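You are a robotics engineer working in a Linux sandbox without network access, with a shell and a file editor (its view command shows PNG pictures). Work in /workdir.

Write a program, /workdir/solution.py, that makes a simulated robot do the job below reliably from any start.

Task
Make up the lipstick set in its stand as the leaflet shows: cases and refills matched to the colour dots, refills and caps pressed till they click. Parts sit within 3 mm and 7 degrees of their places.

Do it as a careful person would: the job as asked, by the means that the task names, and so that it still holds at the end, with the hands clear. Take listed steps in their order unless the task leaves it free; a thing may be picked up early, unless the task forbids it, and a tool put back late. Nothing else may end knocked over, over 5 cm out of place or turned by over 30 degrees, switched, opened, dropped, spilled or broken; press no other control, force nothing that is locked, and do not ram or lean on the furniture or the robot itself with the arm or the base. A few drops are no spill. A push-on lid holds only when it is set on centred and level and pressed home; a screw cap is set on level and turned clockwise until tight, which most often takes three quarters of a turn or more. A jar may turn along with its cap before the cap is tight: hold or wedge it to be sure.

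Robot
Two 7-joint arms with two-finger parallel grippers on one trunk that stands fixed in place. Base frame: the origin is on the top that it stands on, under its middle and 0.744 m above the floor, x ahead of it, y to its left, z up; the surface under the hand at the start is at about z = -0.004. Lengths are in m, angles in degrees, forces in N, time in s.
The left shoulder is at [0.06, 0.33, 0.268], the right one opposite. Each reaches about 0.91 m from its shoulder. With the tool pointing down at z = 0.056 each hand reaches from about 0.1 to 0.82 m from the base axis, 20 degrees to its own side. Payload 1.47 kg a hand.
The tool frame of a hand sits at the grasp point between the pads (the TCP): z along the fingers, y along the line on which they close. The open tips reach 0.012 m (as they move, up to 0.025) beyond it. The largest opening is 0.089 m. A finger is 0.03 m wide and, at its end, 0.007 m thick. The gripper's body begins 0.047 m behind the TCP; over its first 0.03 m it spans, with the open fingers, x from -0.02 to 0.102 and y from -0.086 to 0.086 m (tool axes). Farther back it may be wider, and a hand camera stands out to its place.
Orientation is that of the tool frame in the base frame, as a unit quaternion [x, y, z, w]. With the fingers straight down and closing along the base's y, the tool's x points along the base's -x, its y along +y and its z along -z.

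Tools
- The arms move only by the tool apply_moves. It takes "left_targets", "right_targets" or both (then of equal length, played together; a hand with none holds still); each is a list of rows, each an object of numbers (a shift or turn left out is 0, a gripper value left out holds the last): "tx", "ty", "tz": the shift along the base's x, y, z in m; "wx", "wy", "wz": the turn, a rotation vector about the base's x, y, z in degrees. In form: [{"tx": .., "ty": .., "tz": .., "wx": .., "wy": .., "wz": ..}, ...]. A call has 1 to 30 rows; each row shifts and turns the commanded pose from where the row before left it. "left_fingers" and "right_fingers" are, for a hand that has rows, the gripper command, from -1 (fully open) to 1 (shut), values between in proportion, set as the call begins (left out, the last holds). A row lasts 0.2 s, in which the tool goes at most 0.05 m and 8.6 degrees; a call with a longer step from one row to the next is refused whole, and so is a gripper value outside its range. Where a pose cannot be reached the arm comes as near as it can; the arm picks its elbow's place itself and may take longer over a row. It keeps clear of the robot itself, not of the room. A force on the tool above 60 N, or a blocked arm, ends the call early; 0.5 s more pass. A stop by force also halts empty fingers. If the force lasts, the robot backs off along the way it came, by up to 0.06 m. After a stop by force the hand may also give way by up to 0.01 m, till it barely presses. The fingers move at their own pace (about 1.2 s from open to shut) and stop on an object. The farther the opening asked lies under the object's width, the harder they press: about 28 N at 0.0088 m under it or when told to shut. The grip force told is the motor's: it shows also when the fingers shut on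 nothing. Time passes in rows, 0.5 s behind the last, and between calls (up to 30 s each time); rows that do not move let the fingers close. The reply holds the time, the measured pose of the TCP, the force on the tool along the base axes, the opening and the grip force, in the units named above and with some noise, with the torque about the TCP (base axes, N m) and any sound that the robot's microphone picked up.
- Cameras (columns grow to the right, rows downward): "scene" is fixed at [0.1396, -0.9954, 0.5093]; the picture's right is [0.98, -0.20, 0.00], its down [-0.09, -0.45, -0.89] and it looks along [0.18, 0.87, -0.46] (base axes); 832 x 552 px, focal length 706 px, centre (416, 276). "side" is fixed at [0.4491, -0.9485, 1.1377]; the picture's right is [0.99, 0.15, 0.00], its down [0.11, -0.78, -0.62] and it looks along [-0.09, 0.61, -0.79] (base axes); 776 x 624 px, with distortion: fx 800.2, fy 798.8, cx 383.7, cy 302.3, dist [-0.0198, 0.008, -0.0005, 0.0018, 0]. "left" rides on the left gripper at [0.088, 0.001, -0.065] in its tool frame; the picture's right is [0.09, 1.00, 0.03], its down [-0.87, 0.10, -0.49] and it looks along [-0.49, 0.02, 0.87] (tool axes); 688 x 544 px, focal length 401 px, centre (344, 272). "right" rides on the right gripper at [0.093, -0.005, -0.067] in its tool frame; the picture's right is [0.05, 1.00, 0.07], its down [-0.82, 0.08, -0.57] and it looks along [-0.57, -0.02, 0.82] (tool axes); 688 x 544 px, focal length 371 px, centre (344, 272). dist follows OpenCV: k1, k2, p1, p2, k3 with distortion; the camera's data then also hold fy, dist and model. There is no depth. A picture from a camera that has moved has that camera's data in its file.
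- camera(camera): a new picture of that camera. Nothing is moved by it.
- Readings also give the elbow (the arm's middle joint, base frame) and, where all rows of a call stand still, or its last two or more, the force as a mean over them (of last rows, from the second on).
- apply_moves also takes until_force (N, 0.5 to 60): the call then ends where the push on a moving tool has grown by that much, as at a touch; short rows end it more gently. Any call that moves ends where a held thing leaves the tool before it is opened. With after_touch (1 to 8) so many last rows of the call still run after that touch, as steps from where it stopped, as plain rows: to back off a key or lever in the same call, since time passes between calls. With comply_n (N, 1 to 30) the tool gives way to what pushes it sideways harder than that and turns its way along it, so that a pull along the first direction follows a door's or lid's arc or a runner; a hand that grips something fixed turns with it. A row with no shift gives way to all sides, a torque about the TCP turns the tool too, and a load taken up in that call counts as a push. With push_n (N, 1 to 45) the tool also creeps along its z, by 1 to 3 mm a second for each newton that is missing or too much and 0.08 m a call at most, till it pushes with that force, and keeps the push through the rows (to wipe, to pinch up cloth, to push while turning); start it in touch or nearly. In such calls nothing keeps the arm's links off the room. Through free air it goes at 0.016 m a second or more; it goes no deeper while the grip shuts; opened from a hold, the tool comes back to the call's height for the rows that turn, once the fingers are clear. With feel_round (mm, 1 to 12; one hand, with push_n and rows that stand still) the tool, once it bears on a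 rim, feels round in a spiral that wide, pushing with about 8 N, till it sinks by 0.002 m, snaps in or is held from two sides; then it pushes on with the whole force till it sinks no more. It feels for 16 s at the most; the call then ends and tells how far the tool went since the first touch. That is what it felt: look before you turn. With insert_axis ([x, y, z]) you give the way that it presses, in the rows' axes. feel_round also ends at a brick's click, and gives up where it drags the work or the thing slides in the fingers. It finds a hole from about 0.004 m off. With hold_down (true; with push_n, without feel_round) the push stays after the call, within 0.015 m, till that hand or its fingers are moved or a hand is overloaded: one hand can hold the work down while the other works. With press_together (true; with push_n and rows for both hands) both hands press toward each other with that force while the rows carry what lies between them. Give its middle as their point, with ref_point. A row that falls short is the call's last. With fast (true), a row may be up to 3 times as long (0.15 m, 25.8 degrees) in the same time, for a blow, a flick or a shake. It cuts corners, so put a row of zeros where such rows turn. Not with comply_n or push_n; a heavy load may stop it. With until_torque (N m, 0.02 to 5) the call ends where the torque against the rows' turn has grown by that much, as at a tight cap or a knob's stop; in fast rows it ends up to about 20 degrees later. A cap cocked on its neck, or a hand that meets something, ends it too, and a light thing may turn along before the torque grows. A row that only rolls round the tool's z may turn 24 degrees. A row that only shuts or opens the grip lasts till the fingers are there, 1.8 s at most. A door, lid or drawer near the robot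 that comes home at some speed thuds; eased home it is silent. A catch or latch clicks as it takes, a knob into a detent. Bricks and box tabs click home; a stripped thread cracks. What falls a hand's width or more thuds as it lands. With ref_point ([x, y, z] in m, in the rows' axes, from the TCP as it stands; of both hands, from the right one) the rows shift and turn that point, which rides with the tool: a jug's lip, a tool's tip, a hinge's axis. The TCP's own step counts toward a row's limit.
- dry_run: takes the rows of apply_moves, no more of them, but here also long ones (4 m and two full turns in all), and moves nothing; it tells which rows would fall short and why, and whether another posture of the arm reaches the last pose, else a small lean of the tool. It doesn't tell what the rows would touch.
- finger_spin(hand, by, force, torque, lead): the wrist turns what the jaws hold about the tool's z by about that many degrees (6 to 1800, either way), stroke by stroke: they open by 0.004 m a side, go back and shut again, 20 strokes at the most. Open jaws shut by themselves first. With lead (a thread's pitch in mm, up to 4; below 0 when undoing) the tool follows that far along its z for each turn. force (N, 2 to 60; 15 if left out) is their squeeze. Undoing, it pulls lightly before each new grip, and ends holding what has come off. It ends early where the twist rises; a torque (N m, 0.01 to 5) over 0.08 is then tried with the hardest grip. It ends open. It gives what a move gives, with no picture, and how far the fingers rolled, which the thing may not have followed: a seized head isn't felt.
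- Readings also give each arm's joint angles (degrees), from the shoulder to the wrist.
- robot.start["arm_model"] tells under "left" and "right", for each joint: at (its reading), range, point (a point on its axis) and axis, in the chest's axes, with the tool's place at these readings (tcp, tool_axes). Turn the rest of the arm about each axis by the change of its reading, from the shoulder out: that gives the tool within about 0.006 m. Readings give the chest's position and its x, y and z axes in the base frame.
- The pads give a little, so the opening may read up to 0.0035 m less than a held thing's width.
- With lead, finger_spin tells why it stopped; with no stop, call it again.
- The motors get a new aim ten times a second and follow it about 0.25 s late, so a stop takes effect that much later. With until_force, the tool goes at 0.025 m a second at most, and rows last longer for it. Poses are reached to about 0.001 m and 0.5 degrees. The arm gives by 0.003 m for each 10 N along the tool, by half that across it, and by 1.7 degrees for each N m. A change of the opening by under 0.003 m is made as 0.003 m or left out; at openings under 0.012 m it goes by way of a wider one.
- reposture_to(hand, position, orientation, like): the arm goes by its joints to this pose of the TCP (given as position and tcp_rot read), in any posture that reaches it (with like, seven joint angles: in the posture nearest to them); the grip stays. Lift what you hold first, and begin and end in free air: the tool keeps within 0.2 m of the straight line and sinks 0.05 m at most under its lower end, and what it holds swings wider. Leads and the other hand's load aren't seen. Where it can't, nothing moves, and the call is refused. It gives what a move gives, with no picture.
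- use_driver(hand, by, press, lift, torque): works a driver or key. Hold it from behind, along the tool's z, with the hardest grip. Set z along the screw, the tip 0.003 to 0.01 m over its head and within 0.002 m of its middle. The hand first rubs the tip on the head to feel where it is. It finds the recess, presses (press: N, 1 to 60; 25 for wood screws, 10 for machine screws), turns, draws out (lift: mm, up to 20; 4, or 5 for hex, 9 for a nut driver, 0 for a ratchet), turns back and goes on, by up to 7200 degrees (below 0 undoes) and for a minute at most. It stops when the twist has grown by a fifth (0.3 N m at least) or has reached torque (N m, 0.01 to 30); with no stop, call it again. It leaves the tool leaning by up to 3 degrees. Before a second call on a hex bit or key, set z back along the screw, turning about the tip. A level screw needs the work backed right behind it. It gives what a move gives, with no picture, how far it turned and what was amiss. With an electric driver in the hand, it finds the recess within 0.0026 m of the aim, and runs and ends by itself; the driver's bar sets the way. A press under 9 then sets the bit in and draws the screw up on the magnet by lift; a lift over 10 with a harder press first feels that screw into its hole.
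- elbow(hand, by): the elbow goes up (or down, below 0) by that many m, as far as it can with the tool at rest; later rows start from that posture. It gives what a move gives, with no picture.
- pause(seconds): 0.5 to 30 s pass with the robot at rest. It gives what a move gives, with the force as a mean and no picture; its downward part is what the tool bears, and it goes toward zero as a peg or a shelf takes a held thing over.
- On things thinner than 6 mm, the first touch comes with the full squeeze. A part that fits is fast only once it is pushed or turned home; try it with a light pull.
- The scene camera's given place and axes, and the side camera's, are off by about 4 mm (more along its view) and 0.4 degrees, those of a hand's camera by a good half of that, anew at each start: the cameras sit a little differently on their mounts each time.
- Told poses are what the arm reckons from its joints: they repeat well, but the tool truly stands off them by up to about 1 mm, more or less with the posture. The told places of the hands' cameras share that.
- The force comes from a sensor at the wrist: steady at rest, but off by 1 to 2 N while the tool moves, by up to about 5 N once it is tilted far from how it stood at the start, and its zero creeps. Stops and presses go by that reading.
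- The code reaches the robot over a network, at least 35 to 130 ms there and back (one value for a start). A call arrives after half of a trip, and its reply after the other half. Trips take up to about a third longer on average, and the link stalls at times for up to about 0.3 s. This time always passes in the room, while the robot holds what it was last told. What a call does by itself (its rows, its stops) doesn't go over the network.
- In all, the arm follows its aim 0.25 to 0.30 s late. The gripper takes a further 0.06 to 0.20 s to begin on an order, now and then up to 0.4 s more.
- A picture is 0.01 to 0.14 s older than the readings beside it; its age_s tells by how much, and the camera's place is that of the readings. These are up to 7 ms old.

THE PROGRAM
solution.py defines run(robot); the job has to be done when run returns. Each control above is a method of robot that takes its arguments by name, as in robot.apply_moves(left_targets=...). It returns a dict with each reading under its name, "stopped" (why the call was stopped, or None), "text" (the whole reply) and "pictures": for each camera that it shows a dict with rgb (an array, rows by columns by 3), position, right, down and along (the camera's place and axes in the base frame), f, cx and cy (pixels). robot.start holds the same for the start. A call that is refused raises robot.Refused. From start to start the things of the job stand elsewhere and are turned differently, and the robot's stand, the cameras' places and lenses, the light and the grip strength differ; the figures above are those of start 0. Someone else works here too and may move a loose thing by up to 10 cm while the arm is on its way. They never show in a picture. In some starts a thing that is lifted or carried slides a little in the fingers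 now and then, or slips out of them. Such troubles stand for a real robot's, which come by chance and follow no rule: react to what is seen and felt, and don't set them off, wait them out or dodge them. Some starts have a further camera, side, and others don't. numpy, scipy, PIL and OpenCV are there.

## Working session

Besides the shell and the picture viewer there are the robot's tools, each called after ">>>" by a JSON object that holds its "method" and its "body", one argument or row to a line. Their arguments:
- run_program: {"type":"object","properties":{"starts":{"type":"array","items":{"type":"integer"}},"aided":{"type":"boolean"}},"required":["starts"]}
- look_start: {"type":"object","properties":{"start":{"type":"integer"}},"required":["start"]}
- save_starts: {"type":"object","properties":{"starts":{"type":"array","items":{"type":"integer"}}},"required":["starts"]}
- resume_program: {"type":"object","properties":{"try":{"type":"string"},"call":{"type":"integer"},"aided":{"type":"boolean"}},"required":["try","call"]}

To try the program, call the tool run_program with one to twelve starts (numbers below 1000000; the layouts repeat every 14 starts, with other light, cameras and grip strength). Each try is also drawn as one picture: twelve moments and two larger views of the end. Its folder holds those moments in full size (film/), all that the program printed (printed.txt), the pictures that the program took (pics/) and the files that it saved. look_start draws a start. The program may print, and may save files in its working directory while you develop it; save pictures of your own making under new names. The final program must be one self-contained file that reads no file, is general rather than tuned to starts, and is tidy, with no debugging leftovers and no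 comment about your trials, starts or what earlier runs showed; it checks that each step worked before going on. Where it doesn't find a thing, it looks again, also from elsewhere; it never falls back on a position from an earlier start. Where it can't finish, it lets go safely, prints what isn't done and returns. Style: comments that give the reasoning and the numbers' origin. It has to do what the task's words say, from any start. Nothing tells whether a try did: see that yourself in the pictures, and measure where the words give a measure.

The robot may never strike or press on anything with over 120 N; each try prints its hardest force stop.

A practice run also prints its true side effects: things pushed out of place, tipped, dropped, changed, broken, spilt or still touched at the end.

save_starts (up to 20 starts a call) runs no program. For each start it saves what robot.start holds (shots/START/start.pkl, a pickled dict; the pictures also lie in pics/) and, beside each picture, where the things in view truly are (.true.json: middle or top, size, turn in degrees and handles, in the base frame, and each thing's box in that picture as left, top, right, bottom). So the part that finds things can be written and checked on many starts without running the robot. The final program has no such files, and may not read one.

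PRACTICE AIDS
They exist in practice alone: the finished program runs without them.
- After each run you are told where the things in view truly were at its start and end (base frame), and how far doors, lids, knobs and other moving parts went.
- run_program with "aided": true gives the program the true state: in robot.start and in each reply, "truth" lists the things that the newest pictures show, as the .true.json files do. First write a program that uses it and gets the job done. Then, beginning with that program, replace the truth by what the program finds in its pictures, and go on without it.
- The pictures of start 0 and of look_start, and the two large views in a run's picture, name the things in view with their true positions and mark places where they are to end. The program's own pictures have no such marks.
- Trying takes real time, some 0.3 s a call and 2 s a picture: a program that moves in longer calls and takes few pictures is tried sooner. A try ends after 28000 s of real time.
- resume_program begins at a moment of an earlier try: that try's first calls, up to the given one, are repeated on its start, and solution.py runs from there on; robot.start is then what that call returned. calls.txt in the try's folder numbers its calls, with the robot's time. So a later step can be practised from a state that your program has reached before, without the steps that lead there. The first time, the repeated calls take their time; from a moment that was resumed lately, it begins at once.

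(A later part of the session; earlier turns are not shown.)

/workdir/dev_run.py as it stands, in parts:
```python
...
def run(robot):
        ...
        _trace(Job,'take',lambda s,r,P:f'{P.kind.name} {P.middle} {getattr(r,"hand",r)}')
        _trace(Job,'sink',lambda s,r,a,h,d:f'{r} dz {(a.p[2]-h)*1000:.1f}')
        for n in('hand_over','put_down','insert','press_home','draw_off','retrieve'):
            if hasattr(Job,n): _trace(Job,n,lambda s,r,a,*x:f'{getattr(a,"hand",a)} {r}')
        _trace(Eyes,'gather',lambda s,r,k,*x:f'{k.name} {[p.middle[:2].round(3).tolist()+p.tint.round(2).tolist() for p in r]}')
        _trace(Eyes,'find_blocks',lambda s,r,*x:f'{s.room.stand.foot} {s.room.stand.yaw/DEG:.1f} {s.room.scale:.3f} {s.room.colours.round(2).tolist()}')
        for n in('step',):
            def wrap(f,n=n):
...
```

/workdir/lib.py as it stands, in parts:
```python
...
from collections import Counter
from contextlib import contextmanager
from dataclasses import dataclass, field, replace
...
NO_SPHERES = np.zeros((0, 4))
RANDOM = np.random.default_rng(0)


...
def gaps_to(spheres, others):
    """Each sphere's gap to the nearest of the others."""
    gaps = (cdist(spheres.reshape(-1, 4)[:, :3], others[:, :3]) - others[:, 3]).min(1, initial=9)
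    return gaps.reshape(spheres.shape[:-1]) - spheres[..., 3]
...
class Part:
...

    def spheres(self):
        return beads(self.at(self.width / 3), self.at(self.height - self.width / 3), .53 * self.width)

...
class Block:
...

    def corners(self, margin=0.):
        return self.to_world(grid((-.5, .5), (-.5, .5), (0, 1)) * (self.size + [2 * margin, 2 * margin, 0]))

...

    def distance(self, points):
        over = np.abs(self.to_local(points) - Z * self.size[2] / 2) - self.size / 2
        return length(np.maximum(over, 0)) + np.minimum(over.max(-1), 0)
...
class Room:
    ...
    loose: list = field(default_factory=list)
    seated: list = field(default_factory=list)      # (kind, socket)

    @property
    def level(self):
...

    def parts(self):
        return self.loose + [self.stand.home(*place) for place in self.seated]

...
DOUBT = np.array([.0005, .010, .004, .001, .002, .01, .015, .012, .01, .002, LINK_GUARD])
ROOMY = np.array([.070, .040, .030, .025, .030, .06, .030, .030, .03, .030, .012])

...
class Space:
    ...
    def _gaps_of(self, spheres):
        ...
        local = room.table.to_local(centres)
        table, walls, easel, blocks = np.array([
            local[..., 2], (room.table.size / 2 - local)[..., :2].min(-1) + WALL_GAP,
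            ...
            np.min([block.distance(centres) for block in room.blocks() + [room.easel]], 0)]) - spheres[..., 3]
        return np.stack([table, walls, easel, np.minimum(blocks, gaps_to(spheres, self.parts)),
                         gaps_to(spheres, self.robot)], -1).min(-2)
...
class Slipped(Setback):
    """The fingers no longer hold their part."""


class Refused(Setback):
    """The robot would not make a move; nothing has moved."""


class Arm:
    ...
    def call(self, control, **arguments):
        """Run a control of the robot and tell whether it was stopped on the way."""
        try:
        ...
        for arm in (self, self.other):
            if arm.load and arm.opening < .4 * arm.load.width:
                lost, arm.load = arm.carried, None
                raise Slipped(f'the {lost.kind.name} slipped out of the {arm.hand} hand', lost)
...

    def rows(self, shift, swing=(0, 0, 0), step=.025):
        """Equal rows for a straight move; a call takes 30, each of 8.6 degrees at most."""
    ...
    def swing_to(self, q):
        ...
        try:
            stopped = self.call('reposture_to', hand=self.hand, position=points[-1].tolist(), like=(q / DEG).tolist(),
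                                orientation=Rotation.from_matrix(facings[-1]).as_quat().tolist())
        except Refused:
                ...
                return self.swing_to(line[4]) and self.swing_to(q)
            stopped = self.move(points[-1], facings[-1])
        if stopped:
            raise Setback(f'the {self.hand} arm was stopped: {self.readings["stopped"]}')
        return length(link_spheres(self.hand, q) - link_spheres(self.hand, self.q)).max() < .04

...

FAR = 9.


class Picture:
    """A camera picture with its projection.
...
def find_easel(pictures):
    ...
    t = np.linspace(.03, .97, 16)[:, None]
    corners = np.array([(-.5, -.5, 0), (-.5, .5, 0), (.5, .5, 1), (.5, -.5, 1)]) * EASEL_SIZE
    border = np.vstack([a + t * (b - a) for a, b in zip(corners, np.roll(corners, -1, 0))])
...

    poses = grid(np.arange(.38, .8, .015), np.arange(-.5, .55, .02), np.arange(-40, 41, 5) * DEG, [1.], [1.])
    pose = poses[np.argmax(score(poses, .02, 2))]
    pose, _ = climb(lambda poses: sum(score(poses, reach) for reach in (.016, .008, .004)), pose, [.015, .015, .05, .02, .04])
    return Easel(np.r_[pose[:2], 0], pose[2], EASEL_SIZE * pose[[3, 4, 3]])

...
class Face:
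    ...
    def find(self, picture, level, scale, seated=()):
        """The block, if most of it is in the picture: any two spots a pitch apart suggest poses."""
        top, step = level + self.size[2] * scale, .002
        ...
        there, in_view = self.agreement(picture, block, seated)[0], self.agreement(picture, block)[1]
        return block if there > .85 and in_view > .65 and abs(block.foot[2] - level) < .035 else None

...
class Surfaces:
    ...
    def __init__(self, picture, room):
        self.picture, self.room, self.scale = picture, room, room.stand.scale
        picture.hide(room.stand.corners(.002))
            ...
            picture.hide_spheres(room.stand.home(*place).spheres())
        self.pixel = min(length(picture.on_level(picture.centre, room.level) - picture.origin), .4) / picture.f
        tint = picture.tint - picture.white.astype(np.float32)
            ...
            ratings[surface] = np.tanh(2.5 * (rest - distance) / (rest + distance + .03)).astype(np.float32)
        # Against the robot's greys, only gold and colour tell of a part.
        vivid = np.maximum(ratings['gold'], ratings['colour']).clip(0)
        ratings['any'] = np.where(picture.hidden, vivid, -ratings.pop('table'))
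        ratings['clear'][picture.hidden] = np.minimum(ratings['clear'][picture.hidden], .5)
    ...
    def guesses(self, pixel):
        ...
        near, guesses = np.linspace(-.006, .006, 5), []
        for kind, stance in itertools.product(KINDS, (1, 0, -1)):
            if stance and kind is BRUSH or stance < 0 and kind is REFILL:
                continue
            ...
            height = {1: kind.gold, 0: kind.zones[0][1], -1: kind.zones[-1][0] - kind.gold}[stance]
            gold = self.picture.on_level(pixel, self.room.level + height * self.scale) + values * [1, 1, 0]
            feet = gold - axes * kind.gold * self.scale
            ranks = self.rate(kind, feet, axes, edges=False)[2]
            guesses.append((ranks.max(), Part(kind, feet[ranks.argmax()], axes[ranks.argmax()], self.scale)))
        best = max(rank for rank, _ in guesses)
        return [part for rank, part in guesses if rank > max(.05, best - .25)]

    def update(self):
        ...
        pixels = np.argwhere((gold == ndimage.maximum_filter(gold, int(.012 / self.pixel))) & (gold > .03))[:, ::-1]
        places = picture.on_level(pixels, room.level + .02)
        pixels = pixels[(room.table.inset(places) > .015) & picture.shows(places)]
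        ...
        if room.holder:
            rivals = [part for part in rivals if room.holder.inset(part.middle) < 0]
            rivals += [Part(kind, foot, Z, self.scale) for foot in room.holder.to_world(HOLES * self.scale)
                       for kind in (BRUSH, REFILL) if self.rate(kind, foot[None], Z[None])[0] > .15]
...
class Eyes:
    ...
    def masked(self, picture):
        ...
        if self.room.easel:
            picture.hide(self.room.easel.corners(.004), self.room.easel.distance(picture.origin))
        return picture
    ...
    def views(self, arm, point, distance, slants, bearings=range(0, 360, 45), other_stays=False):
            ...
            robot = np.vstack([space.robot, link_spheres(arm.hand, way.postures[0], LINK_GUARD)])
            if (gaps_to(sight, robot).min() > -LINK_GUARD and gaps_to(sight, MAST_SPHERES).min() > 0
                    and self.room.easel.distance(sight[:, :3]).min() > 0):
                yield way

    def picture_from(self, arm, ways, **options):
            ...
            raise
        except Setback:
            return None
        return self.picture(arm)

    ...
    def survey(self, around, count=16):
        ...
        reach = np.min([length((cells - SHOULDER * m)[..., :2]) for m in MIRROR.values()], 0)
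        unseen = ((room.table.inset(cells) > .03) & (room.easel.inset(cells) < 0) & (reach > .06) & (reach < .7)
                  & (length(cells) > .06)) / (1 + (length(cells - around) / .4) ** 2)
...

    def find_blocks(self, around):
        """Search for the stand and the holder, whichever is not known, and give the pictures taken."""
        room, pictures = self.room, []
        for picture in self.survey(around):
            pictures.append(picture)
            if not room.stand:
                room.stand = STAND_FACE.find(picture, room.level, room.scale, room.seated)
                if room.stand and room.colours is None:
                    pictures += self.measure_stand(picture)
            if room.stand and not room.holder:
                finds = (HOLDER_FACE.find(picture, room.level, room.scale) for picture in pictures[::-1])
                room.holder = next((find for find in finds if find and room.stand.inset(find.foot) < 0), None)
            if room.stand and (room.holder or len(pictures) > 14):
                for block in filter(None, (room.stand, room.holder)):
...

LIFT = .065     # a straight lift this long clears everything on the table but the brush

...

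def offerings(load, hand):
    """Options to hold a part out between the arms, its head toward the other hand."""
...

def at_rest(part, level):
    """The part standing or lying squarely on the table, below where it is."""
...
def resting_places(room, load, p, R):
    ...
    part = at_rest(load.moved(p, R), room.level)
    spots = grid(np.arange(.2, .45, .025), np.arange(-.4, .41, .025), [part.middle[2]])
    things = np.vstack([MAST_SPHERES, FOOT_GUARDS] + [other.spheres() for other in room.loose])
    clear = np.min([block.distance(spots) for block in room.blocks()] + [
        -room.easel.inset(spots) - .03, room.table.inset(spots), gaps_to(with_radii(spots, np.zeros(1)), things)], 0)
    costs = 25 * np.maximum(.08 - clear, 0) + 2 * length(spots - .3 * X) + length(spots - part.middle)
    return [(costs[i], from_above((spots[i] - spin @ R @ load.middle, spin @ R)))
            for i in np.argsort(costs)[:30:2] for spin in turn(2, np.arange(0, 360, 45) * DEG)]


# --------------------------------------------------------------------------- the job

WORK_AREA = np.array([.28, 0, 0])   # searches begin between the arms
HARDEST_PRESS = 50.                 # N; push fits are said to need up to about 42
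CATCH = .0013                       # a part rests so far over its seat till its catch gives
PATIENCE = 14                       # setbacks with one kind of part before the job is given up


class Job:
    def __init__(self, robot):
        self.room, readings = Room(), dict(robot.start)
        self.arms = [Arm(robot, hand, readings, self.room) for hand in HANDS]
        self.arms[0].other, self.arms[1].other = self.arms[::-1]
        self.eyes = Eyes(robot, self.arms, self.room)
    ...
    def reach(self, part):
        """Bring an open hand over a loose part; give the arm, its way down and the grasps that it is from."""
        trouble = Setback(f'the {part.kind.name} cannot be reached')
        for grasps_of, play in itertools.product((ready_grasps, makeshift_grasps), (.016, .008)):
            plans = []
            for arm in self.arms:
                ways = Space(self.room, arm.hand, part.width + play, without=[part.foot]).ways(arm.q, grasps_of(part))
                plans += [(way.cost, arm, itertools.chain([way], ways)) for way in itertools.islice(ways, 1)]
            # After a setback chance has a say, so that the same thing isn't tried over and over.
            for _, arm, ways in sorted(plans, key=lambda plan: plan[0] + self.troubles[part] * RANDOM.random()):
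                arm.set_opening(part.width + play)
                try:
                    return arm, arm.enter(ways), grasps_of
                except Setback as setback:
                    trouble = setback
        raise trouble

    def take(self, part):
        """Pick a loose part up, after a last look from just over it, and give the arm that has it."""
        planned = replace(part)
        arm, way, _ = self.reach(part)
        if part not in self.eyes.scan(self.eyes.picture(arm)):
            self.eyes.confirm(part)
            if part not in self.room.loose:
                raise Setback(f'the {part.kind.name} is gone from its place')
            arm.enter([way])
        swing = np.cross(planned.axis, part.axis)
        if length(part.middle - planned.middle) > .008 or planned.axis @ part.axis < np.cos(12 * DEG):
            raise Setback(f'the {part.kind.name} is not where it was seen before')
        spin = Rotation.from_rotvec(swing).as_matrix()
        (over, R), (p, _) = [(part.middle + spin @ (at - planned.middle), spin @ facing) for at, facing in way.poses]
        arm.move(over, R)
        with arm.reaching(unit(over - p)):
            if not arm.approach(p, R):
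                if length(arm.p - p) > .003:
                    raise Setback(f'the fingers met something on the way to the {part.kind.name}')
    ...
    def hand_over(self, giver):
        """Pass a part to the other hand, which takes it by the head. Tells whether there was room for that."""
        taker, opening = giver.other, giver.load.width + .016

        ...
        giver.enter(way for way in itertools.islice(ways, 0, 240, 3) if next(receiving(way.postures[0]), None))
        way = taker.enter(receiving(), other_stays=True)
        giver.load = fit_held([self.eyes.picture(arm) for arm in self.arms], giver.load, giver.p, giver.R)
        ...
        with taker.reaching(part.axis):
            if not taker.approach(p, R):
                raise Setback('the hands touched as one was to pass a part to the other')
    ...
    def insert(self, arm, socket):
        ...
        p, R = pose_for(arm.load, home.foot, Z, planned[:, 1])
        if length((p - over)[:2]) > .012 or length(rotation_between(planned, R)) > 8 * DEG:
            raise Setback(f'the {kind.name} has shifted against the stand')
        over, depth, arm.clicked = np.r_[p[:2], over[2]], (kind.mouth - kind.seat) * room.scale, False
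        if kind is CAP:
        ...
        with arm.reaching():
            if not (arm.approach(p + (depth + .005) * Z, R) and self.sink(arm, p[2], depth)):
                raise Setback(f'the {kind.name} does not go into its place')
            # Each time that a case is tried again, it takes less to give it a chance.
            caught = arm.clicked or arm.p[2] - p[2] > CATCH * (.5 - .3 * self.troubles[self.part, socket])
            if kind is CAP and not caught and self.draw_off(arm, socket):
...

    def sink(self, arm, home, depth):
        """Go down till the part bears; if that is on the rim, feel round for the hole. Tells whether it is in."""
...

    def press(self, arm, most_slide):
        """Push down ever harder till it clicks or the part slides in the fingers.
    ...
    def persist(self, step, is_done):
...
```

```bash
cd /workdir && python -c "
from ut import *
print([t for t in truth(11) if t['name'].endswith('stand')][0])"; sed -i "s/s\['turn'\]/s['yaw']/" t_aim.py; python t_aim.py '03[56]_*' 2>&1 | tail -40
```

```text
{'name': 'lipstick stand', 'centre': [0.249, 0.052, 0.009], 'size': [0.223, 0.068, 0.025], 'yaw': -127.0, 'tilt': 0, 'foot_top_z': [-0.003, 0.022], 'box': [0, 0, 58, 58]}
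035 0 81 case l stand [ 0.3 -0.7] part [0.9 1.1] exec [0.3 0.4] sum [1.5 0.8] *
035 0 105 case r stand [0.2 0. ] part [-0.1  0.6] exec [-0.8  0.6] sum [-0.7  1.2] *
035 0 536 cap l stand [ 0.4 -1.1] part [-1.7  0.8] exec [-0.2 -0.4] sum [-1.5 -0.7] *
035 1 49 case l stand [ 0.3 -0.8] part [-0.5  0.5] exec [ 0.3 -0.2] sum [ 0.1 -0.6] *
035 1 94 case l stand [0.3 0.4] part [0.  0.2] exec [-0.5  0. ] sum [-0.1  0.6] *
035 2 407 cap l stand [ 0.4 -0.4] part [-1.6  0. ] exec [-0.3 -0.4] sum [-1.4 -0.8] *
035 2 473 cap r stand [ 0.4 -0.6] part [0.6 0.2] exec [0.1 0.1] sum [ 1.2 -0.3] *
036 11 92 case l stand [1.4 1.7] part [0.1 0.1] exec [-0.3  0.5] sum [1.2 2.3] 
036 11 149 refill r stand [-0.2 -0.7] part [-1.3 -0.1] exec [-1.1 -0.5] sum [-2.6 -1.3] *
036 12 499 cap l stand [0.7 0.4] part [ 8.2 -0.9] exec [0.2 0.5] sum [ 9.2 -0. ] *
036 12 520 cap l stand [0.9 0.3] part [ 8.9 -0.9] exec [0. 0.] sum [ 9.8 -0.6] *
036 12 584 cap l stand [-0.2 -1.1] part [-1.1  0.3] exec [-0.2  0. ] sum [-1.5 -0.8] *
036 12 695 cap l stand [0.8 0.1] part [ 7.5 -0. ] exec [-0.3 -0.2] sum [ 8.  -0.2] *
036 13 451 cap l stand [0.1 1.4] part [0.4 1.2] exec [-0.4  0.7] sum [0.  3.3] *
036 13 495 cap r stand [0.2 1.2] part [-1.5  0.2] exec [-0.4  0.2] sum [-1.7  1.5] *
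036 6 90 case r stand [-0.   1.4] part [-0.4 -0.3] exec [-0.2  0.1] sum [-0.6  1.2] *
036 6 114 case r stand [0.7 0.7] part [0. 0.] exec [-0.4  0.2] sum [0.4 1. ] *
036 6 325 cap r stand [0.7 0.3] part [ 1.7 -0.7] exec [-0.   0.2] sum [ 2.4 -0.2] *
036 6 395 cap r stand [0.4 1.5] part [ 0.1 -0.4] exec [-0.  0.] sum [0.4 1.1] *
036 8 573 cap l stand [-0.4 -0.2] part [0.3 0.3] exec [ 0.3 -0. ] sum [0.3 0.1] *
036 8 657 cap r stand [-0.7  0.7] part [ 0.2 -0.3] exec [-0.  1.] sum [-0.6  1.3] *
case 47 6 mean [ 0.3 -0.1 -0.1  0.1  0.   0.1  0.2  0.   0.2  0.1] sd [0.6 0.7 0.5 0.6 0.4 0.4 0.6 0.6 0.7 0.7]
refill 38 1 mean [ 0.1  0.  -0.4  0.  -0.  -0.  -0.4  0.  -0.4  0. ] sd [0.7 0.7 0.7 0.5 0.4 0.4 0.9 0.7 1.  0.8]
cap 43 13 mean [ 0.2  0.1  0.2  0.  -0.   0.   0.4  0.2  0.4  0.2] sd [0.7 0.9 2.4 0.5 0.4 0.4 2.5 0.7 2.5 0.9]
brush 6 0 mean [ 0.7  0.1 -0.7  0.1 -0.1  0.2 -0.1  0.2 -0.2  0.4] sd [1.1 0.5 0.8 0.3 0.3 0.2 0.7 0.5 0.8 0.8]
```

```bash
cd /workdir && cat > x_held.py <<'E'
import os
PAR=eval(os.environ.get('PAR','{}'))
def fit_held(pictures, load, p, R):
    pivot = load.at(np.clip((Z * (tip_reach(load.width) - .008) - load.foot) @ load.axis, .008, load.firm - .008))
    usual = np.array([.0012, .0004, .0012, 2 * DEG])
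    firm = replace(load.kind, zones=load.kind.zones[:-1]) if load.firm < load.height else load.kind
    blind = unit(load.foot - (pictures[0].origin - p) @ R) * (len(pictures) == 1)
    room=Room(Block(np.array([0,0,-.005]),0,TABLE_SIZE),stand=Stand(np.array([9.,9,0]),0,STAND_SIZE*load.scale),colours=np.array([[1.16,-.15],[.59,.45],[.53,-.27],[.52,-.76]]))
    S=[Surfaces(q,room) for q in pictures] if PAR.get('skin') else []
    def poses(values):
        swivel = turn(1, values[:, 3])
        return pivot + values[:, :3] + swivel @ (load.foot - pivot), swivel @ load.axis
    def score(values):
        feet, axes = poses(values); feet,axes=p + feet @ R.T, axes @ R.T
        views = [outline_contrast(picture, firm, load.scale, feet, axes, PAR.get('reach',(1.5, 4))) for picture in pictures]
        odd = np.log1p((values / usual) ** 2).sum(1) + ((values[:, :3] @ np.c_[Y, blind] / usual[1]) ** 2).sum(1)
        t=0
        for s in S:
            tot=w=0
            for surface, points, area in s.skin(load.kind, feet, axes):
                tot=tot+np.sqrt(area)*np.where(s.picture.shows(points),s.picture.at(s.maps[surface],points),.25).mean(1); w=w+np.sqrt(area)
            t=t+PAR['skin']*tot/w/len(S)
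        return t+np.mean([np.where(seen, contrast, PAR.get('hid',.6)).mean(1) for contrast, seen in views], 0) - PAR.get('prior',.006) * odd
    tries = [climb(score, np.zeros(4), usual * [wide, 1, wide, wide*PAR.get('sw',1)], rounds=10, count=100 * min(wide,3)) for wide in PAR.get('wides',(1, 5))]
    (foot,), (axis,) = poses(max(tries, key=lambda fit: fit[1])[0][None])
    return replace(load, foot=foot, axis=axis)
E
python - <<'E'
s=open('/workdir/t_held.py').read()
s=s.replace("cv2.setNumThreads(0)","cv2.setNumThreads(0)\nif 'PAR' in os.environ: exec(open('x_held.py').read(),L.__dict__)")
s=s.replace("if nb<=14:","if nb<=14 and not amp and 'Q' not in os.environ:")
s=s.replace("    for k,v in sorted(G.items()):\n","    if 'Q' in os.environ: print(os.environ.get('PAR'),amp,[(k[0][:3]+k[1][0],len(v),int(np.array(v)[:,4].sum()),float(np.array(v)[np.array(v)[:,4]==0,0].std().round(2))) for k,v in sorted(G.items())]); sys.exit()\n    for k,v in sorted(G.items()):\n")
open('/workdir/t_held.py','w').write(s)
E
export Q=1; for P in "{}" "dict(skin=.5)" "dict(skin=.5,hid=.45,wides=(1,5,5),sw=1.5)" ; do for a in 0 1; do PAR=$P python t_held.py $a $((a*2+1)) 2>&1 | tail -1; done; done
```

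```text
{} 0.0 [('brui', 8, 0, 0.8), ('caph', 37, 2, 0.84), ('capi', 55, 5, 1.0), ('casi', 59, 0, 0.54), ('refh', 50, 0, 1.14), ('refi', 54, 5, 0.7)]
{} 1.0 [('brui', 3, 1, 0.93), ('caph', 12, 9, 1.93), ('capi', 17, 3, 1.52), ('casi', 20, 1, 0.85), ('refh', 15, 3, 1.83), ('refi', 21, 3, 0.65)]
dict(skin=.5) 0.0 [('brui', 8, 0, 0.77), ('caph', 37, 8, 0.84), ('capi', 55, 3, 0.75), ('casi', 59, 1, 0.52), ('refh', 50, 0, 0.91), ('refi', 54, 5, 0.77)]
dict(skin=.5) 1.0 [('brui', 3, 0, 0.14), ('caph', 12, 11, 0.0), ('capi', 17, 2, 1.28), ('casi', 20, 0, 0.88), ('refh', 15, 0, 0.63), ('refi', 21, 3, 0.77)]
dict(skin=.5,hid=.45,wides=(1,5,5),sw=1.5) 0.0 [('brui', 8, 0, 0.89), ('caph', 37, 12, 0.9), ('capi', 55, 2, 0.81), ('casi', 59, 1, 0.53), ('refh', 50, 0, 1.05), ('refi', 54, 7, 0.74)]
dict(skin=.5,hid=.45,wides=(1,5,5),sw=1.5) 1.0 [('brui', 3, 0, 0.24), ('caph', 12, 12, nan), ('capi', 17, 2, 1.28), ('casi', 20, 1, 0.7), ('refh', 15, 1, 0.68), ('refi', 21, 3, 0.77)]
```

```bash
cd /workdir && cat runs/0[23]*/log.txt | grep -v " rp " | grep -o -E "'(stopped|the (left|right) [a-z]+ (leant|touched))[^']*'" | sed -E 's/[0-9.]+/N/g; s/left|right/H/g' | cut -c1-150 | sort | uniq -c | sort -rn | head -20; grep -l "left the tool" runs/*/log.txt; grep -h -B3 -A1 "left the tool" runs/*start3/log.txt | grep -v " rp " | cut -c1-140; python tr.py 026_start3 150 260 'refill$'
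```

```text
     21 'stopped in row N (H hand): it sank and bears again, or is held from two sides; the commanded pose is now the measured one'
      5 'the H forearm leant on something, up to N N'
      5 'stopped (H hand): the force on the tool passed its limit at N N (the readings are from after the stop); the commanded pose is now the measured one'
      4 'the H wrist leant on something, up to N N'
      2 'stopped in row N (H hand): the arm was blocked (forearm on something outside); the commanded pose is now the measured one'
      2 'stopped (H hand): the held thing H the tool; the commanded pose is now the measured one'
      1 'stopped (H hand): the arm was blocked; the commanded pose is now the measured one'
      1 'stopped (H hand): the arm was blocked (hand on something outside); the commanded pose is now the measured one'
      1 'stopped (H hand): the arm was blocked (forearm on something outside); the commanded pose is now the measured one'
runs/026_start3/log.txt
runs/036_start11/log.txt
[151-163] hand_over right True 1s
STATE 163 insert
164 repos l 315.6 [0 0 0]  -> [121.9  61.1 121. ] F [0.1, 0.2, -0.3] w 0.0125 
165 repos l 317.6 [0 0 0]  -> [244.  121.4 133.9] F [0.0, 0.1, 0.0] w 0.0 ['stopped (left hand): the held thing left the tool; the commanded
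[164-165] insert left EXC 0s
156 refill [295  -6 146] t45
169 refill [234 115  38] t0
230 refill [332 217 109] t0
241 refill [333 216  45] t0
```

```bash
cd /workdir && ls runs/036_start11 runs/036_start11/film | head -30; python -c "
from ut import *
for s in (11,3,0,7): print([t for t in truth(s) if 'leaf' in t['name']][0])"
```

```text
runs/036_start11:
calls.txt
film
film.png
log.pkl
log.txt
pics
printed.txt
solution.py

runs/036_start11/film:
00_0s.png
01_30s.png
02_73s.png
03_96s.png
04_122s.png
05_153s.png
06_213s.png
07_265s.png
08_325s.png
09_410s.png
10_563s.png
11_653s.png
{'name': 'lipstick leaflet', 'centre': [0.593, 0.02, 0.124], 'size': [0.403, 0.185, 0.254], 'yaw': -95.0, 'tilt': 0, 'foot_top_z': [-0.003, 0.251], 'box': [0, 198, 215, 457]}
{'name': 'lipstick leaflet', 'centre': [0.581, 0.153, 0.124], 'size': [0.419, 0.192, 0.265], 'yaw': -87.0, 'tilt': 0, 'foot_top_z': [-0.009, 0.256], 'box': [0, 448, 143, 544]}
{'name': 'lipstick leaflet', 'centre': [0.615, -0.142, 0.12], 'size': [0.391, 0.18, 0.247], 'yaw': -88.0, 'tilt': 0, 'foot_top_z': [-0.004, 0.244], 'box': [0, 250, 279, 544]}
{'name': 'lipstick leaflet', 'centre': [0.518, -0.107, 0.121], 'size': [0.394, 0.181, 0.249], 'yaw': -106.0, 'tilt': 0, 'foot_top_z': [-0.003, 0.246], 'box': [0, 0, 398, 379]}
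```

View /workdir/runs/036_start11/film/11_653s.png

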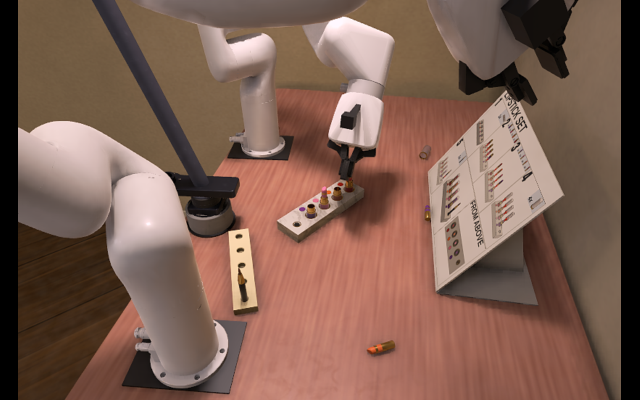

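```bash
cd /workdir && cat > z.py <<'E'
from lg import *
for r in sorted(glob.glob('runs/03[56]_*')):
    log=load(r); s=[e for e in log if e['name']=='state'][0]['kw']['blocks']
    E=L.Easel(*s[1]); T=[t for e in log for t in e['r'].get('truth') or [] if 'leaf' in t['name']]; t=T[0]
    G=L.Easel(np.r_[t['centre'][:2],t['foot_top_z'][0]],(t['yaw']+90)*L.DEG,np.array(t['size'])[[1,0,2]])
    c=G.corners()[[0,1,6,7]]; board=L.unit(np.array([-E.size[2],0,E.size[0]])); loc=E.to_local(c)
    m=(9,)
    for e in log:
        if 'clock' in e['r']:
            for h in L.HANDS:
                q=np.array(e['st'][h+'_joint angles'])*L.DEG; S=np.vstack([L.link_spheres(h,q),L.placed(L.hand_spheres(e['st'][h+'_grip_width']),*L.tool_pose(h,q))])
                g=G.distance(S[:,:3])-S[:,3]; m=min(m,(round(g.min()*1000),e['n'],h,e['tag'],int(g.argmin()-len(S))))
    mv=[e['n'] for e in log for u in e['r'].get('truth') or [] if 'leaf' in u['name'] and u['centre']!=t['centre']][:1]
    print(r[9:],'out',(((loc-L.Z*E.size[2]/2)@board)*1000-[0,0,15,15]).round(),'side',((abs(loc[:2,1])-E.size[1]/2)*1000).round(),'top',round((loc[2,2]-E.size[2])*1000),m,mv)
E
python z.py
```

```text
start0 out [-6. -6. -7. -7.] side [1. 3.] top -15 (9,) []
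start1 out [ -5. -10.  -5. -10.] side [ 3. -4.] top 5 (9,) []
start2 out [-4. -5. -4. -5.] side [-3.  3.] top -10 (9,) []
start4 out [-6. -1. -5.  0.] side [-5. -1.] top 17 (9,) []
start10 out [-1. -6. -0. -6.] side [-2. -4.] top 17 (7, 581, 'right', 'gather', -52) [581]
start11 out [-0. -2. -1. -2.] side [-5.  6.] top 18 (9,) []
start12 out [-11.  -9. -12. -10.] side [-0. -2.] top 12 (9,) []
start13 out [ 0. -2. -0. -3.] side [-0. -6.] top 25 (9,) []
start6 out [1. 1. 1. 0.] side [24. -3.] top 17 (9,) []
start7 out [-2. -2. -3. -3.] side [-2. -1.] top 18 (0, 380, 'right', 'gather', -48) []
start8 out [-15.   4. -15.   4.] side [8. 7.] top 18 (5, 467, 'left', 'take', -53) [552]
start9 out [ 0. -1. -0. -2.] side [-11.  -5.] top 24 (9,) []
```

```bash
cd /workdir && python - <<'E'
import ed
# ---- things
ed.sub('b_',
'''    def spheres(self):
        return beads(''','''    def is_near(self, other):
        """Whether a grasp planned for the one will do, with a small correction, for the other."""
        return length(self.middle - other.middle) < .008 and self.axis @ other.axis > np.cos(8 * DEG)

    def spheres(self):
        return beads(''',
('''    def corners(self, margin=0.):
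        wedge''','''    def distance(self, points):
        board'''),
'''    def corners(self, margin=0., low=0.):
        """'low' leaves that share of the board out, at its foot."""
        wedge = np.array([(x, y, z) for x, z in ((low - .5, low), (.5, 0), (.5, 1)) for y in (-.5, .5)])
        return self.to_world(wedge * (self.size + [2 * margin, 2 * margin, margin]))

''',
'''    seated: list = field(default_factory=list)      # (kind, socket)
''','''    seated: list = field(default_factory=list)      # (kind, socket)
    caution: float = 0.                             # extra gap to walls and leaflet, after a bump
''',
'''    def parts(self):
''','''    def floor_at(self, point):
        """The height of what a part would rest on there."""
        return self.level + max([block.size[2] for block in self.blocks() if block.inset(point) > 0], default=0)

    def openness(self, points, but=None):
        """How far points on the table are from the nearest thing or edge."""
        things = np.vstack([MAST_SPHERES, FOOT_GUARDS] + [part.spheres() for part in self.parts() if part is not but])
        return np.min([block.distance(points) for block in self.blocks()] + [
            -self.easel.inset(points), self.table.inset(points), gaps_to(with_radii(points, np.zeros(1)), things)], 0)

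    def parts(self):
''')
ed.sub('a_',"RANDOM = np.random.default_rng(0)\n","FAR = 9.\nRANDOM = np.random.default_rng(0)\n","initial=9)","initial=FAR)")
# ---- planning
ed.sub('c_',
("        table, walls, easel, blocks = np.array([","        return np.stack([table"),
'''        to_walls = (room.table.size / 2 - local)[..., :2]
        # Beyond the table's right edge is a bed, with its head and pillows toward the far wall.
        to_bed = np.maximum(room.table.size[1] + .07 - to_walls[..., 1], local[..., 2] - .7 * (1 - to_walls[..., 0]))
        table, walls, easel, blocks = np.array(np.broadcast_arrays(
            local[..., 2], np.minimum(to_walls.min(-1) + WALL_GAP, to_bed) - room.caution,
            room.easel.distance(centres) - room.caution,
            np.min([block.distance(centres) for block in room.blocks()], 0, initial=FAR))) - spheres[..., 3]
''',
"ROOMY = np.array(","WALLS_AND_LEAFLET = [1, 2, 6, 7]\nROOMY = np.array(")
# ---- arm
ed.sub('d_',
'''    """The fingers no longer hold their part."""
''','''    """The fingers no longer hold their part."""

    def __init__(self, arm):
        super().__init__(f'the {arm.load.kind.name} slipped out of the {arm.hand} hand')
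        self.arm, self.part = arm, arm.carried
''',
("                lost, arm.load = arm.carried, None","    def rows("),
'''                slip, arm.load = Slipped(arm), None
                raise slip
        if self.readings['stopped'] and 'until_force' not in arguments:
            self.room.caution += .01 * (control == 'reposture_to')
            raise Setback(f'the {self.hand} arm met something: {self.readings["stopped"]}')
        return bool(self.readings['stopped'])

''',
"Run a control of the robot and tell whether it was stopped on the way.","Run a control of the robot and tell whether it ended at a touch that was asked for.",
"            stopped = self.call('reposture_to', hand=self.hand, position=points[-1].tolist(), like=(q / DEG).tolist(),\n                                orientation",
"            self.call('reposture_to', hand=self.hand, position=points[-1].tolist(), like=(q / DEG).tolist(),\n                      orientation",
("            stopped = self.move(points[-1]","        return length(link_spheres"),"            self.move(points[-1], facings[-1])\n",
"            if arm.load and arm.opening < .4 * arm.load.width:\n",
"""            gone = re.search(f'{arm.hand} hand.*left the tool', self.readings['stopped'] or '')
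            if arm.load and (gone or arm.opening < .4 * arm.load.width):
""")
# ---- pictures
ed.sub('e_',"FAR = 9.\n\n\n","",
"corners = np.array([(-.5, -.5, 0), (-.5, .5, 0), (.5, .5, 1), (.5, -.5, 1)])","corners = np.array([(0, -.5, 0), (0, .5, 0), (1, .5, 1), (1, -.5, 1)])",
"np.arange(.38, .8, .015)","np.arange(.29, .71, .015)",
"    return Easel(np.r_[pose[:2], 0], pose[2], EASEL_SIZE * pose[[3, 4, 3]])",
"""    # The board's plane is found to a few mm, its top and sides only to some 20 mm.
    size = EASEL_SIZE * 1.08
    return Easel(np.r_[pose[:2], 0] + heading(pose[2]) * size[0] / 2, pose[2], size)""")
ed.sub('f1',
'"""The block, if most of it is in the picture:','"""The block, if a good share of it is in the picture:',
"there > .85 and in_view > .65 and","there > .85 and in_view > .4 and")
ed.sub('f2',
("        self.picture, self.room, self.scale = picture","        self.pixel = "),
'''        self.room, self.scale = room, room.scale
        seated = [room.stand.home(*place) for place in room.seated]
        self.picture = picture = picture.without(seated)
        # These hide nothing that lies in front of them or on top, but they aren't table.
        for block in FOOT_PLATES + [room.easel]:
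            picture.hide(block.corners(.002), FAR / 2)
        corners = room.stand.corners(.002)
        top = picture.on_level(np.argwhere(picture.region(corners))[:, ::-1], corners[:, 2].max() - .003)
        picture.hide(corners, length(top - picture.origin))
''',
("        # Against the robot's greys","        ratings['any'] ="),
'''        # Where the table isn't behind it, a part shows by gold and colour that aren't the stand's own.
        spots = [(room.stand.to_world(np.r_[x, y, STAND_SIZE[2]] * self.scale), radius, 0) for x, y, radius in STAND_FACE.spots]
        for foot, radius, height in spots + [(part.foot, part.width / 2, part.height) for part in seated]:
            ring = foot + (radius + .002) * heading(np.arange(12) * 30 * DEG)
            own = picture.region(np.vstack([ring, ring + height * Z]))
            ratings['gold'][own] = ratings['colour'][own] = 0
        vivid = np.maximum(ratings['gold'], ratings['colour']).clip(0)
''',
"        for kind, stance in itertools.product(KINDS, (1, 0, -1)):\n",
"""        tops = [self.room.level + block.size[2] for block in self.room.blocks()
                if block.inset(self.picture.on_level(pixel, self.room.level + block.size[2] + .01)) > -.02]
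        for kind, stance, floor in itertools.product(KINDS, (1, 0, -1), [self.room.level] + tops):
""",
"self.picture.on_level(pixel, self.room.level + height * self.scale)","self.picture.on_level(pixel, floor + height * self.scale)",
"""            guesses.append((ranks.max(), Part(kind, feet[ranks.argmax()], axes[ranks.argmax()], self.scale)))
        best = max(rank for rank, _ in guesses)
""","""            part = Part(kind, feet[ranks.argmax()], axes[ranks.argmax()], self.scale)
            if self.room.floor_at(part.middle) == floor:
                guesses.append((ranks.max(), part))
        best = max((rank for rank, _ in guesses), default=0)
""",
"            rivals = [part for part in rivals if room.holder.inset(part.middle) < 0]\n","",
"        places = picture.on_level(pixels, room.level + .02)","        places = picture.on_level(pixels, room.level + .03)")
# ---- eyes
ed.sub('g_',
"self.room.easel.corners(.004), self","self.room.easel.corners(low=.1), self",
"""            if (gaps_to(sight, robot).min() > -LINK_GUARD and gaps_to(sight, MAST_SPHERES).min() > 0
                    and self.room.easel.distance(sight[:, :3]).min() > 0):""",
"""            if (gaps_to(sight, robot).min() > -LINK_GUARD and gaps_to(sight, MAST_SPHERES).min() > 0
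                    and self.room.easel.distance(sight[:, :3]).min() > 0
                    and space.gaps(way.postures)[:, WALLS_AND_LEAFLET].min() > .02):""",
"""                room.stand = STAND_FACE.find(picture, room.level, room.scale, room.seated)
                if room.stand and room.colours is None:
                    pictures += self.measure_stand(picture)
            if room.stand and not room.holder:
                finds = (HOLDER_FACE.find(picture, room.level, room.scale) for picture in pictures[::-1])
                room.holder = next((find for find in finds if find and room.stand.inset(find.foot) < 0), None)
""","""                room.stand = self.find_whole(STAND_FACE, picture, pictures)
                if room.stand and room.colours is None:
                    pictures += self.measure_stand(pictures[-1])
            while room.stand and not room.holder and tried < len(pictures):
                room.holder, tried = self.find_whole(HOLDER_FACE, pictures[tried], pictures), tried + 1
""",
"        room, pictures = self.room, []\n        for picture in self.survey","        room, pictures, tried = self.room, [], 0\n        for picture in self.survey",
"    def find_blocks(self, around):",
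'''    def find_whole(self, face, picture, pictures):
        """A block, if the picture shows it. One that shows only in part gets pictures of its own."""
        room = self.room
        for _ in range(3):
            block = picture and face.find(picture, room.level, room.scale, room.seated * (face is STAND_FACE))
            if not block or room.stand and room.stand.inset(block.foot) > -.015:
                return None
            if face.agreement(picture, block)[1] > .75:
                return block
            if picture := self.look_at(block.foot, .34):
                pictures.append(picture)
        return None

    def find_blocks(self, around):''',
"(room.easel.inset(cells) < 0)","(room.easel.inset(cells) < .01)")
# ---- grasps
ed.sub('h_',
("def offerings(load, hand):","def at_rest("),
'''def open_spots(room, spots, near):
    """The spots with their costs, the best first: on bare table and not far from a point."""
    costs = 25 * np.maximum(.08 - room.openness(spots), 0) + 3 * length((spots - near)[:, :2])
    return [(costs[i], spots[i]) for i in np.argsort(costs)]


def offerings(room, load, hand):
    """Options to hold a part out between the arms, its head toward the other hand."""
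    spots = open_spots(room, grid(np.arange(.2, .42, .05), np.arange(-.16, .2, .07), [room.level]), WORK_AREA)
    options = []
    for (cost, spot), (z, bearing, rise) in itertools.product(spots[:5] + spots[5::6], grid((.11, .16, .24), (70, 90, 110), (25, 45, 60))):
        axis = MIRROR[OTHER[hand]] * (turn(2, -bearing * DEG) @ turn(1, -rise * DEG) @ X)
        for across in (np.cross(Z, axis), np.cross(axis, Z)):
            p, R = pose_for(load, spot + z * Z, axis, across)
            # Best with both tools pointing downward alike, and low, where a part has not far to fall.
            if R[2, 2] < .05:
                options.append((cost + 2 * abs(R[2, 2] + axis[2]) + 8 * z, [(p, R)]))
    return options


def receptions(part, giver_R):
    """Options to take a part by its head. The fingers cross those that hold it, so each pair lines it up one way."""
    poses = [pose_for(held_by_head(part), part.foot, part.axis, side * np.cross(part.axis, giver_R[:, 1])) for side in (1, -1)]
    return [(0, [(p + (part.height - part.kind.hold + .02) * part.axis, R), (p, R)]) for p, R in poses]


''',
("    spots = grid(np.arange(.2, .45, .025)",None),
'''    spots = grid(np.arange(.2, .45, .025), np.arange(-.4, .41, .025), [part.middle[2]])
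    return [(cost, from_above((spot - spin @ R @ load.middle, spin @ R)))
            for cost, spot in open_spots(room, spots, (2 * WORK_AREA + part.middle) / 3)[:30:2]
            for spin in turn(2, np.arange(0, 360, 45) * DEG)]


def strokes(room, part):
    """Options to roll a lying part into the open under the edge of the shut fingertips.

    The part goes half as far as the tips, so these have to start that far behind its top.
    The poses are 10 mm over it, and the rest of the way down is felt.
    """
    sides = np.cross([Z, -Z], part.axis)
    side = sides[np.argmax(room.openness(part.middle + .02 * sides, but=part))]
    top, options = part.at(.45 * part.firm) + (part.width / 2 + tip_reach(0) + .01) * Z, []
    for roll, across in itertools.product((.02, .012, .007, .004, .002), (part.axis, -part.axis)):
        start, R = top + (PAD_HALF_WIDTH - .002 - roll) * side, frame(-Z, across)
        options.append((-200 * roll, from_above((start, R)) + [(start + 2 * roll * side, R)]))
    return options


''',
"LIFT = .065 ","WORK_AREA = np.array([.28, 0, 0])   # between the arms, where both reach well\nLIFT = .065 ")
# ---- job
ed.sub('i_',
"WORK_AREA = np.array([.28, 0, 0])   # searches begin between the arms\n","",
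"give the arm, its way down and the grasps that it is from.","give the arm and its way down.",
("        trouble = Setback(f'the {part.kind.name} cannot be reached')","    def take(self"),
'''        for grasps_of, play in itertools.product((ready_grasps, makeshift_grasps), (.016, .008)):
            if found := self.enter_with_either(part, part.width + play, grasps_of(part)):
                return found
        self.eyes.confirm(part)
        if part in self.room.loose and not upright(part):
            self.roll_free(part)
        raise Setback(f'there is no room to grasp the {part.kind.name}')

    def enter_with_either(self, part, opening, options):
        """Bring the arm that suits best to the beginning of an option; give it and its way, or None."""
        plans = []
        for arm in self.arms:
            ways = Space(self.room, arm.hand, opening, without=[part.foot]).ways(arm.q, options)
            plans += [(way.cost, arm, itertools.chain([way], ways)) for way in itertools.islice(ways, 1)]
        # After a setback chance has a say, so that the same thing isn't tried over and over.
        for _, arm, ways in sorted(plans, key=lambda plan: plan[0] + self.troubles[part] * RANDOM.random()):
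            arm.set_opening(opening)
            with suppress(Setback):
                return arm, arm.enter(ways)
        return None

    def roll_free(self, part):
        """Roll a part away from what it has come to lie against."""
        if found := self.enter_with_either(part, 0, strokes(self.room, part)):
            arm, way = found
            _, (start, R), (end, _) = way.poses
            with arm.reaching():
                if arm.approach(start, R):
                    arm.touch_down(start[2] - .016)
                    arm.shift(end - start, step=.002, push_n=3)

''',
"arm, way, _ = self.reach(part)","arm, way = self.reach(part)",
"""        swing = np.cross(planned.axis, part.axis)
        if length(part.middle - planned.middle) > .008 or planned.axis @ part.axis < np.cos(12 * DEG):
""","        if not part.is_near(planned):\n",
"Rotation.from_rotvec(swing).as_matrix()","Rotation.from_rotvec(np.cross(planned.axis, part.axis)).as_matrix()",
"giver.other, giver.load.width + .016","giver.other, giver.load.width + .02",
("        way = taker.enter(receiving(), other_stays=True)","            if not taker.approach(p, R):"),
'''        (back, R), (p, _) = taker.enter(receiving(), other_stays=True).poses
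        planned = giver.carried
        giver.load = fit_held([self.eyes.picture(arm) for arm in self.arms], giver.load, giver.p, giver.R)
        if not giver.carried.is_near(planned):
            raise Setback(f'the {planned.kind.name} has shifted in the fingers')
        shift = giver.carried.middle - planned.middle
        part, p = planned.moved(shift, np.eye(3)), p + shift
        taker.move(back + shift, R)
        with taker.reaching(part.axis):
''',
"length(rotation_between(planned, R)) > 8 * DEG","length(rotation_between(planned, R)) > 6 * DEG",
"            if not (arm.approach(p + (depth + .005) * Z, R) and self.sink(arm, p[2], depth)):","            if not self.sink(arm, p, R):",
"        over, depth, arm.clicked = np.r_[p[:2], over[2]], (kind.mouth - kind.seat) * room.scale, False","        over, arm.clicked = np.r_[p[:2], over[2]], False",
"CATCH * (.5 - .3 * self.troubles","CATCH * (.8 - .3 * self.troubles",
("    def sink(self","    def press(self"),
'''    def sink(self, arm, p, R):
        """Go down till the part bears, and tell whether it is in.

        If it bears on the rim, it is lifted and tried a little to each side: sliding it on
        the rim would tilt it and drag the stand. The holes leave about 1.2 mm of play.
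        """
        kind = arm.load.kind
        clear = ((kind.mouth - kind.seat) * self.room.scale + .005) * Z
        tries = [0 * Z, *.0017 * heading(np.array([0, 3, 1, 4, 2, 5]) * 60 * DEG), *.0033 * heading(np.arange(10) * 108 * DEG)]
        for aside in tries:
            if not arm.approach(p + aside + clear, R):
                return False
            arm.touch_down(p[2] - .009)
            if arm.p[2] < p[2] + (.006 if kind in (REFILL, CAP) else .0035):
                # Beside its case, a refill would go 6 mm too deep.
                return arm.p[2] > p[2] - .0035
            arm.shift((p + clear - arm.p) * Z, step=.005)
        return False

    def draw_off(self, arm, socket):
        """Pull lightly at the held part and tell whether it comes off its case; if not, both are set back.

        A case is so light that mere friction lifts it. So the part is swayed on its way up,
        and a picture must show the case at home before it can have left its 15 mm deep socket.
        A case that hangs on by its last few mm looks nearly so; it shows 7 mm higher up.
        """
        (p, R), share = (arm.p, arm.R), np.linspace(0, 1, 29)

        def leaves_case(rise, sway):
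            path = np.outer(np.minimum(1.4 * share, 1), rise * Z) + sway * np.sin(7 * np.pi * share)[:, None] * heading(np.pi * share)
            arm.play([arm.rows(step)[0] for step in np.diff(path, axis=0)])
            return self.eyes.case_at_home(arm, socket)

        for sway in (.0018, .0026, .0026):
            arm.move(p + .004 * Z, R, step=.003, until_force=TOUCH)
            if leaves_case(.0095, sway) and leaves_case(.007, sway):
                return True
        arm.move(np.r_[p[:2], arm.p[2]], R)
        arm.touch_down(p[2] - .004)
        return False

''',
"self.note_slip(*setback.args[1:])","self.note_slip(setback.arm, setback.part)",
"                print(f'Setback: {setback.args[0]}.')\n                setbacks","                print(f'Setback: {setback}.')\n                setbacks",
"print(f'Setback: {setback.args[0]}.')","print(f'Setback: {setback}.')",
"""    except Setback:
        print('Too many setbacks; the job is given up.')
""","""    except Exception as error:      # whatever it is, the hands must still let go
        print(f'The job is given up: {error}.')
""")
ed.sub('a_',"from contextlib import contextmanager","from contextlib import contextmanager, suppress")
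ed.sub('dev_run.py',"lambda s,r,a,h,d:f'{r} dz {(a.p[2]-h)*1000:.1f}'","lambda s,r,a,p,R:f'{r} dz {(a.p[2]-p[2])*1000:.1f} aside {((a.p-p)@R*1000)[:2].round(1)}'",
"'draw_off','retrieve')","'draw_off','retrieve','roll_free')",
"""f'{getattr(a,"hand",a)} {r}'""","""f'{getattr(a,"hand","")} {r}'""",
"        for n in('step',):","""        def loud(f):
            def g(*a):
                try: return f(*a)
                except Setback: raise
                except Exception: print(traceback.format_exc()[-1500:]); raise
            return g
        Job.persist=loud(Job.persist); Eyes.find_room=loud(Eyes.find_room)
        for n in('step',):""")
ed.sub('st',"('*' if b>a+1 else '')","'*'*((b-a-2)//4)")
E
python build.py; cat t_feas.py; cat t_parts.py; cat dev_truth.py
```

```text
from lg import *
import time
from lib import *
exec(open('dev_truth.py').read())
TB=pickle.load(open('tables.pkl','rb'))
def mkroom(s):
    log=load('01[47]_start%d'%s); room=L.Room(L.Block(TB[s][0],TB[s][1],L.TABLE_SIZE)); room_from(room,alltruth(log)); return room,log
if __name__=='__main__':
  for s in map(int,sys.argv[1:]):
    room,log=mkroom(s); t0=time.time()
    q0={h:np.radians(log[0]['st'][h+'_joint angles']) for h in L.HANDS}
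    o=[]
    for P in room.loose:
        r=[]
        for g in (ready_grasps,makeshift_grasps):
            for h in L.HANDS:
                for play in (.016,.008):
                    S=L.Space(room,h,P.width+play,without=[P.foot])
                    w=next(S.ways(q0[h],g(P)),None)
                    if w:
                        R=w.poses[0][1]; r.append(f"{h[0]}{'' if g is ready_grasps else '*'}{'' if play>.01 else 't'}{w.cost:.1f}"+f"/{np.degrees(np.arcsin(R[2,0])):.0f}/{np.degrees(np.arcsin(R[:,1]@P.axis)):.0f}g{S.gaps(w.postures).min(0)[4]*1000:.0f}"); break
            if r: break
        if g is not ready_grasps or len(r)==1 and float(r[0].split('/')[0].lstrip('lrt'))>1.5: o.append(P.kind.name[:3]+str(P.middle.round(2)[:2])+':'+(','.join(r) or 'NONE'))
    print(s,' '.join(o),f'{time.time()-t0:.0f}s')
    room.seated=[(k,i) for k in L.KINDS[:3] for i in range(4)]; o=[]; room.loose=[]
    for k,i in [(k,i) for k in (L.REFILL,) for i in range(4)]+[(L.BRUSH,4)]:
        P=room.stand.home(k,i); r=[]
        for h in L.HANDS:
            w=next(L.Space(room,h,P.width+.01,without=[P.foot]).ways(q0[h],L.insertions(room.stand,L.held_by_head(P),i)),None)
            if not w or w.cost>1.2: o.append(f'{i}{h[0]}{w and round(w.cost,1)}')
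    if o: print('    ins',o)
from gt import *
import time
from multiprocessing import Pool
def one(ds):
    d,s=ds; cv2.setNumThreads(1)
    log=load(d); room=true_room(log,s); P=list(pics(log,room)); W={};C=0; rec=[]
    room.stand=STAND_FACE.fit([p for e,a,p in P if e['tag']=='stand'],room.stand)
    for h in HANDS: W[h],c=stand_tints([p for e,a,p in P if e['tag']=='stand' and a.hand==h],room.stand); C=C+c/2
    t=time.time()
    for e,a,p in P:
        S=Surfaces(p,W[a.hand],C,replace(room,loose=[])); F=S.update(); used=set()
        M=np.dstack([np.maximum(S.maps[k],0)*255*(p.hidden==0)+(p.hidden>0)*40 for k in('clear','gold','colour')]).astype(np.uint8)
        def cr(Q,f):
            im=p.rgb[:,:,::-1].astype(np.uint8).copy(); M2=M.copy()
            if f: u=p.project(np.array([f.foot,f.at(f.height)])).round().astype(int); cv2.line(M2,tuple(u[0]),tuple(u[1]),(255,255,255),1); cv2.circle(M2,tuple(u[0]),2,(255,255,255),-1)
            return np.vstack([gam(crop(p,Q.middle,.04,100,im)),crop(p,Q.middle,.04,100,M2)])
        for i,T in enumerate(room.loose):
            sk=list(S.skin(T.kind,T.foot[None],T.axis[None])); vis=sum(p.shows(px).mean()*ar[0] for _,px,ar in sk)/sum(ar[0] for *_,ar in sk)
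            ang=np.degrees(np.arccos(unit(p.origin-T.middle)[2]))
            m=[f for f in F if length(f.middle-T.middle)<.008 and f.kind is T.kind and abs(f.axis@T.axis)>.9]
            if m: f=m[0]; used.add(id(f)); rec.append(dict(s=s,n=e['n'],i=i,tag=e['tag'],ok=1,kind=T.kind.name,vis=vis,ang=ang,match=f.match,err=f.middle-T.middle,dot=f.axis@T.axis,ax=f.axis,view=unit(p.origin-T.middle),tint=f.tint,sock=getattr(T,'socket',None),im=cr(T,f),C=C,up=T.axis[2],dist=length(p.origin-T.middle)))
            elif vis>(.6 if T.kind is BRUSH else .9) and ang<45: rec.append(dict(s=s,n=e['n'],i=i,tag=e['tag'],ok=0,kind=T.kind.name,vis=vis,ang=ang,match=0,im=cr(T,None)))
        for f in F:
            if id(f) not in used: rec.append(dict(s=s,n=e['n'],tag=e['tag'],ok=-1,kind=f.kind.name,match=f.match,im=cr(f,f),vis=0))
    return rec,(time.time()-t)/len(P)
if __name__=='__main__':
    R=Pool(2).map(one,dirs(*(sys.argv[1:] or ('014','017'))),1); rec=sum([r for r,t in R],[]); print('t',np.mean([t for r,t in R])); pickle.dump(rec,open('rec.pkl','wb'))
    exec(open('t_rep.py').read())
def room_from(room,T):
    sc=[t['size'][0]/.22 for t in T if 'stand' in t['name']]; sc=sc[0] if sc else 1
    z=np.mean([t['foot_top_z'][0] for t in T if 'brush' not in t['name']]); room.table.foot[2]=z; room.loose=[]
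    for t in T:
        c=np.array(t['centre']);n=t['name'];y=np.radians(t['yaw']);f=np.r_[c[:2],z]
        if 'stand' in n: room.stand=Stand(f,y,STAND_SIZE*sc)
        elif 'holder' in n: room.holder=Block(f,y,np.array(t['size']))
        elif 'leaf' in n: room.easel=Easel(f,y+np.pi/2,np.array(t['size'])[[1,0,2]])
        else:
            k=[k for k in KINDS if k.name in n][0]; a=Z if t['tilt']<45 else heading(y)
            P=Part(k,c,a,sc); P.foot=c-a*P.height/2
            if k is not BRUSH: P.foot[2]=z+(0 if a[2] else P.width/2)
            if all(length(P.middle-o.middle)>.005 for o in room.loose): room.loose.append(P)
```

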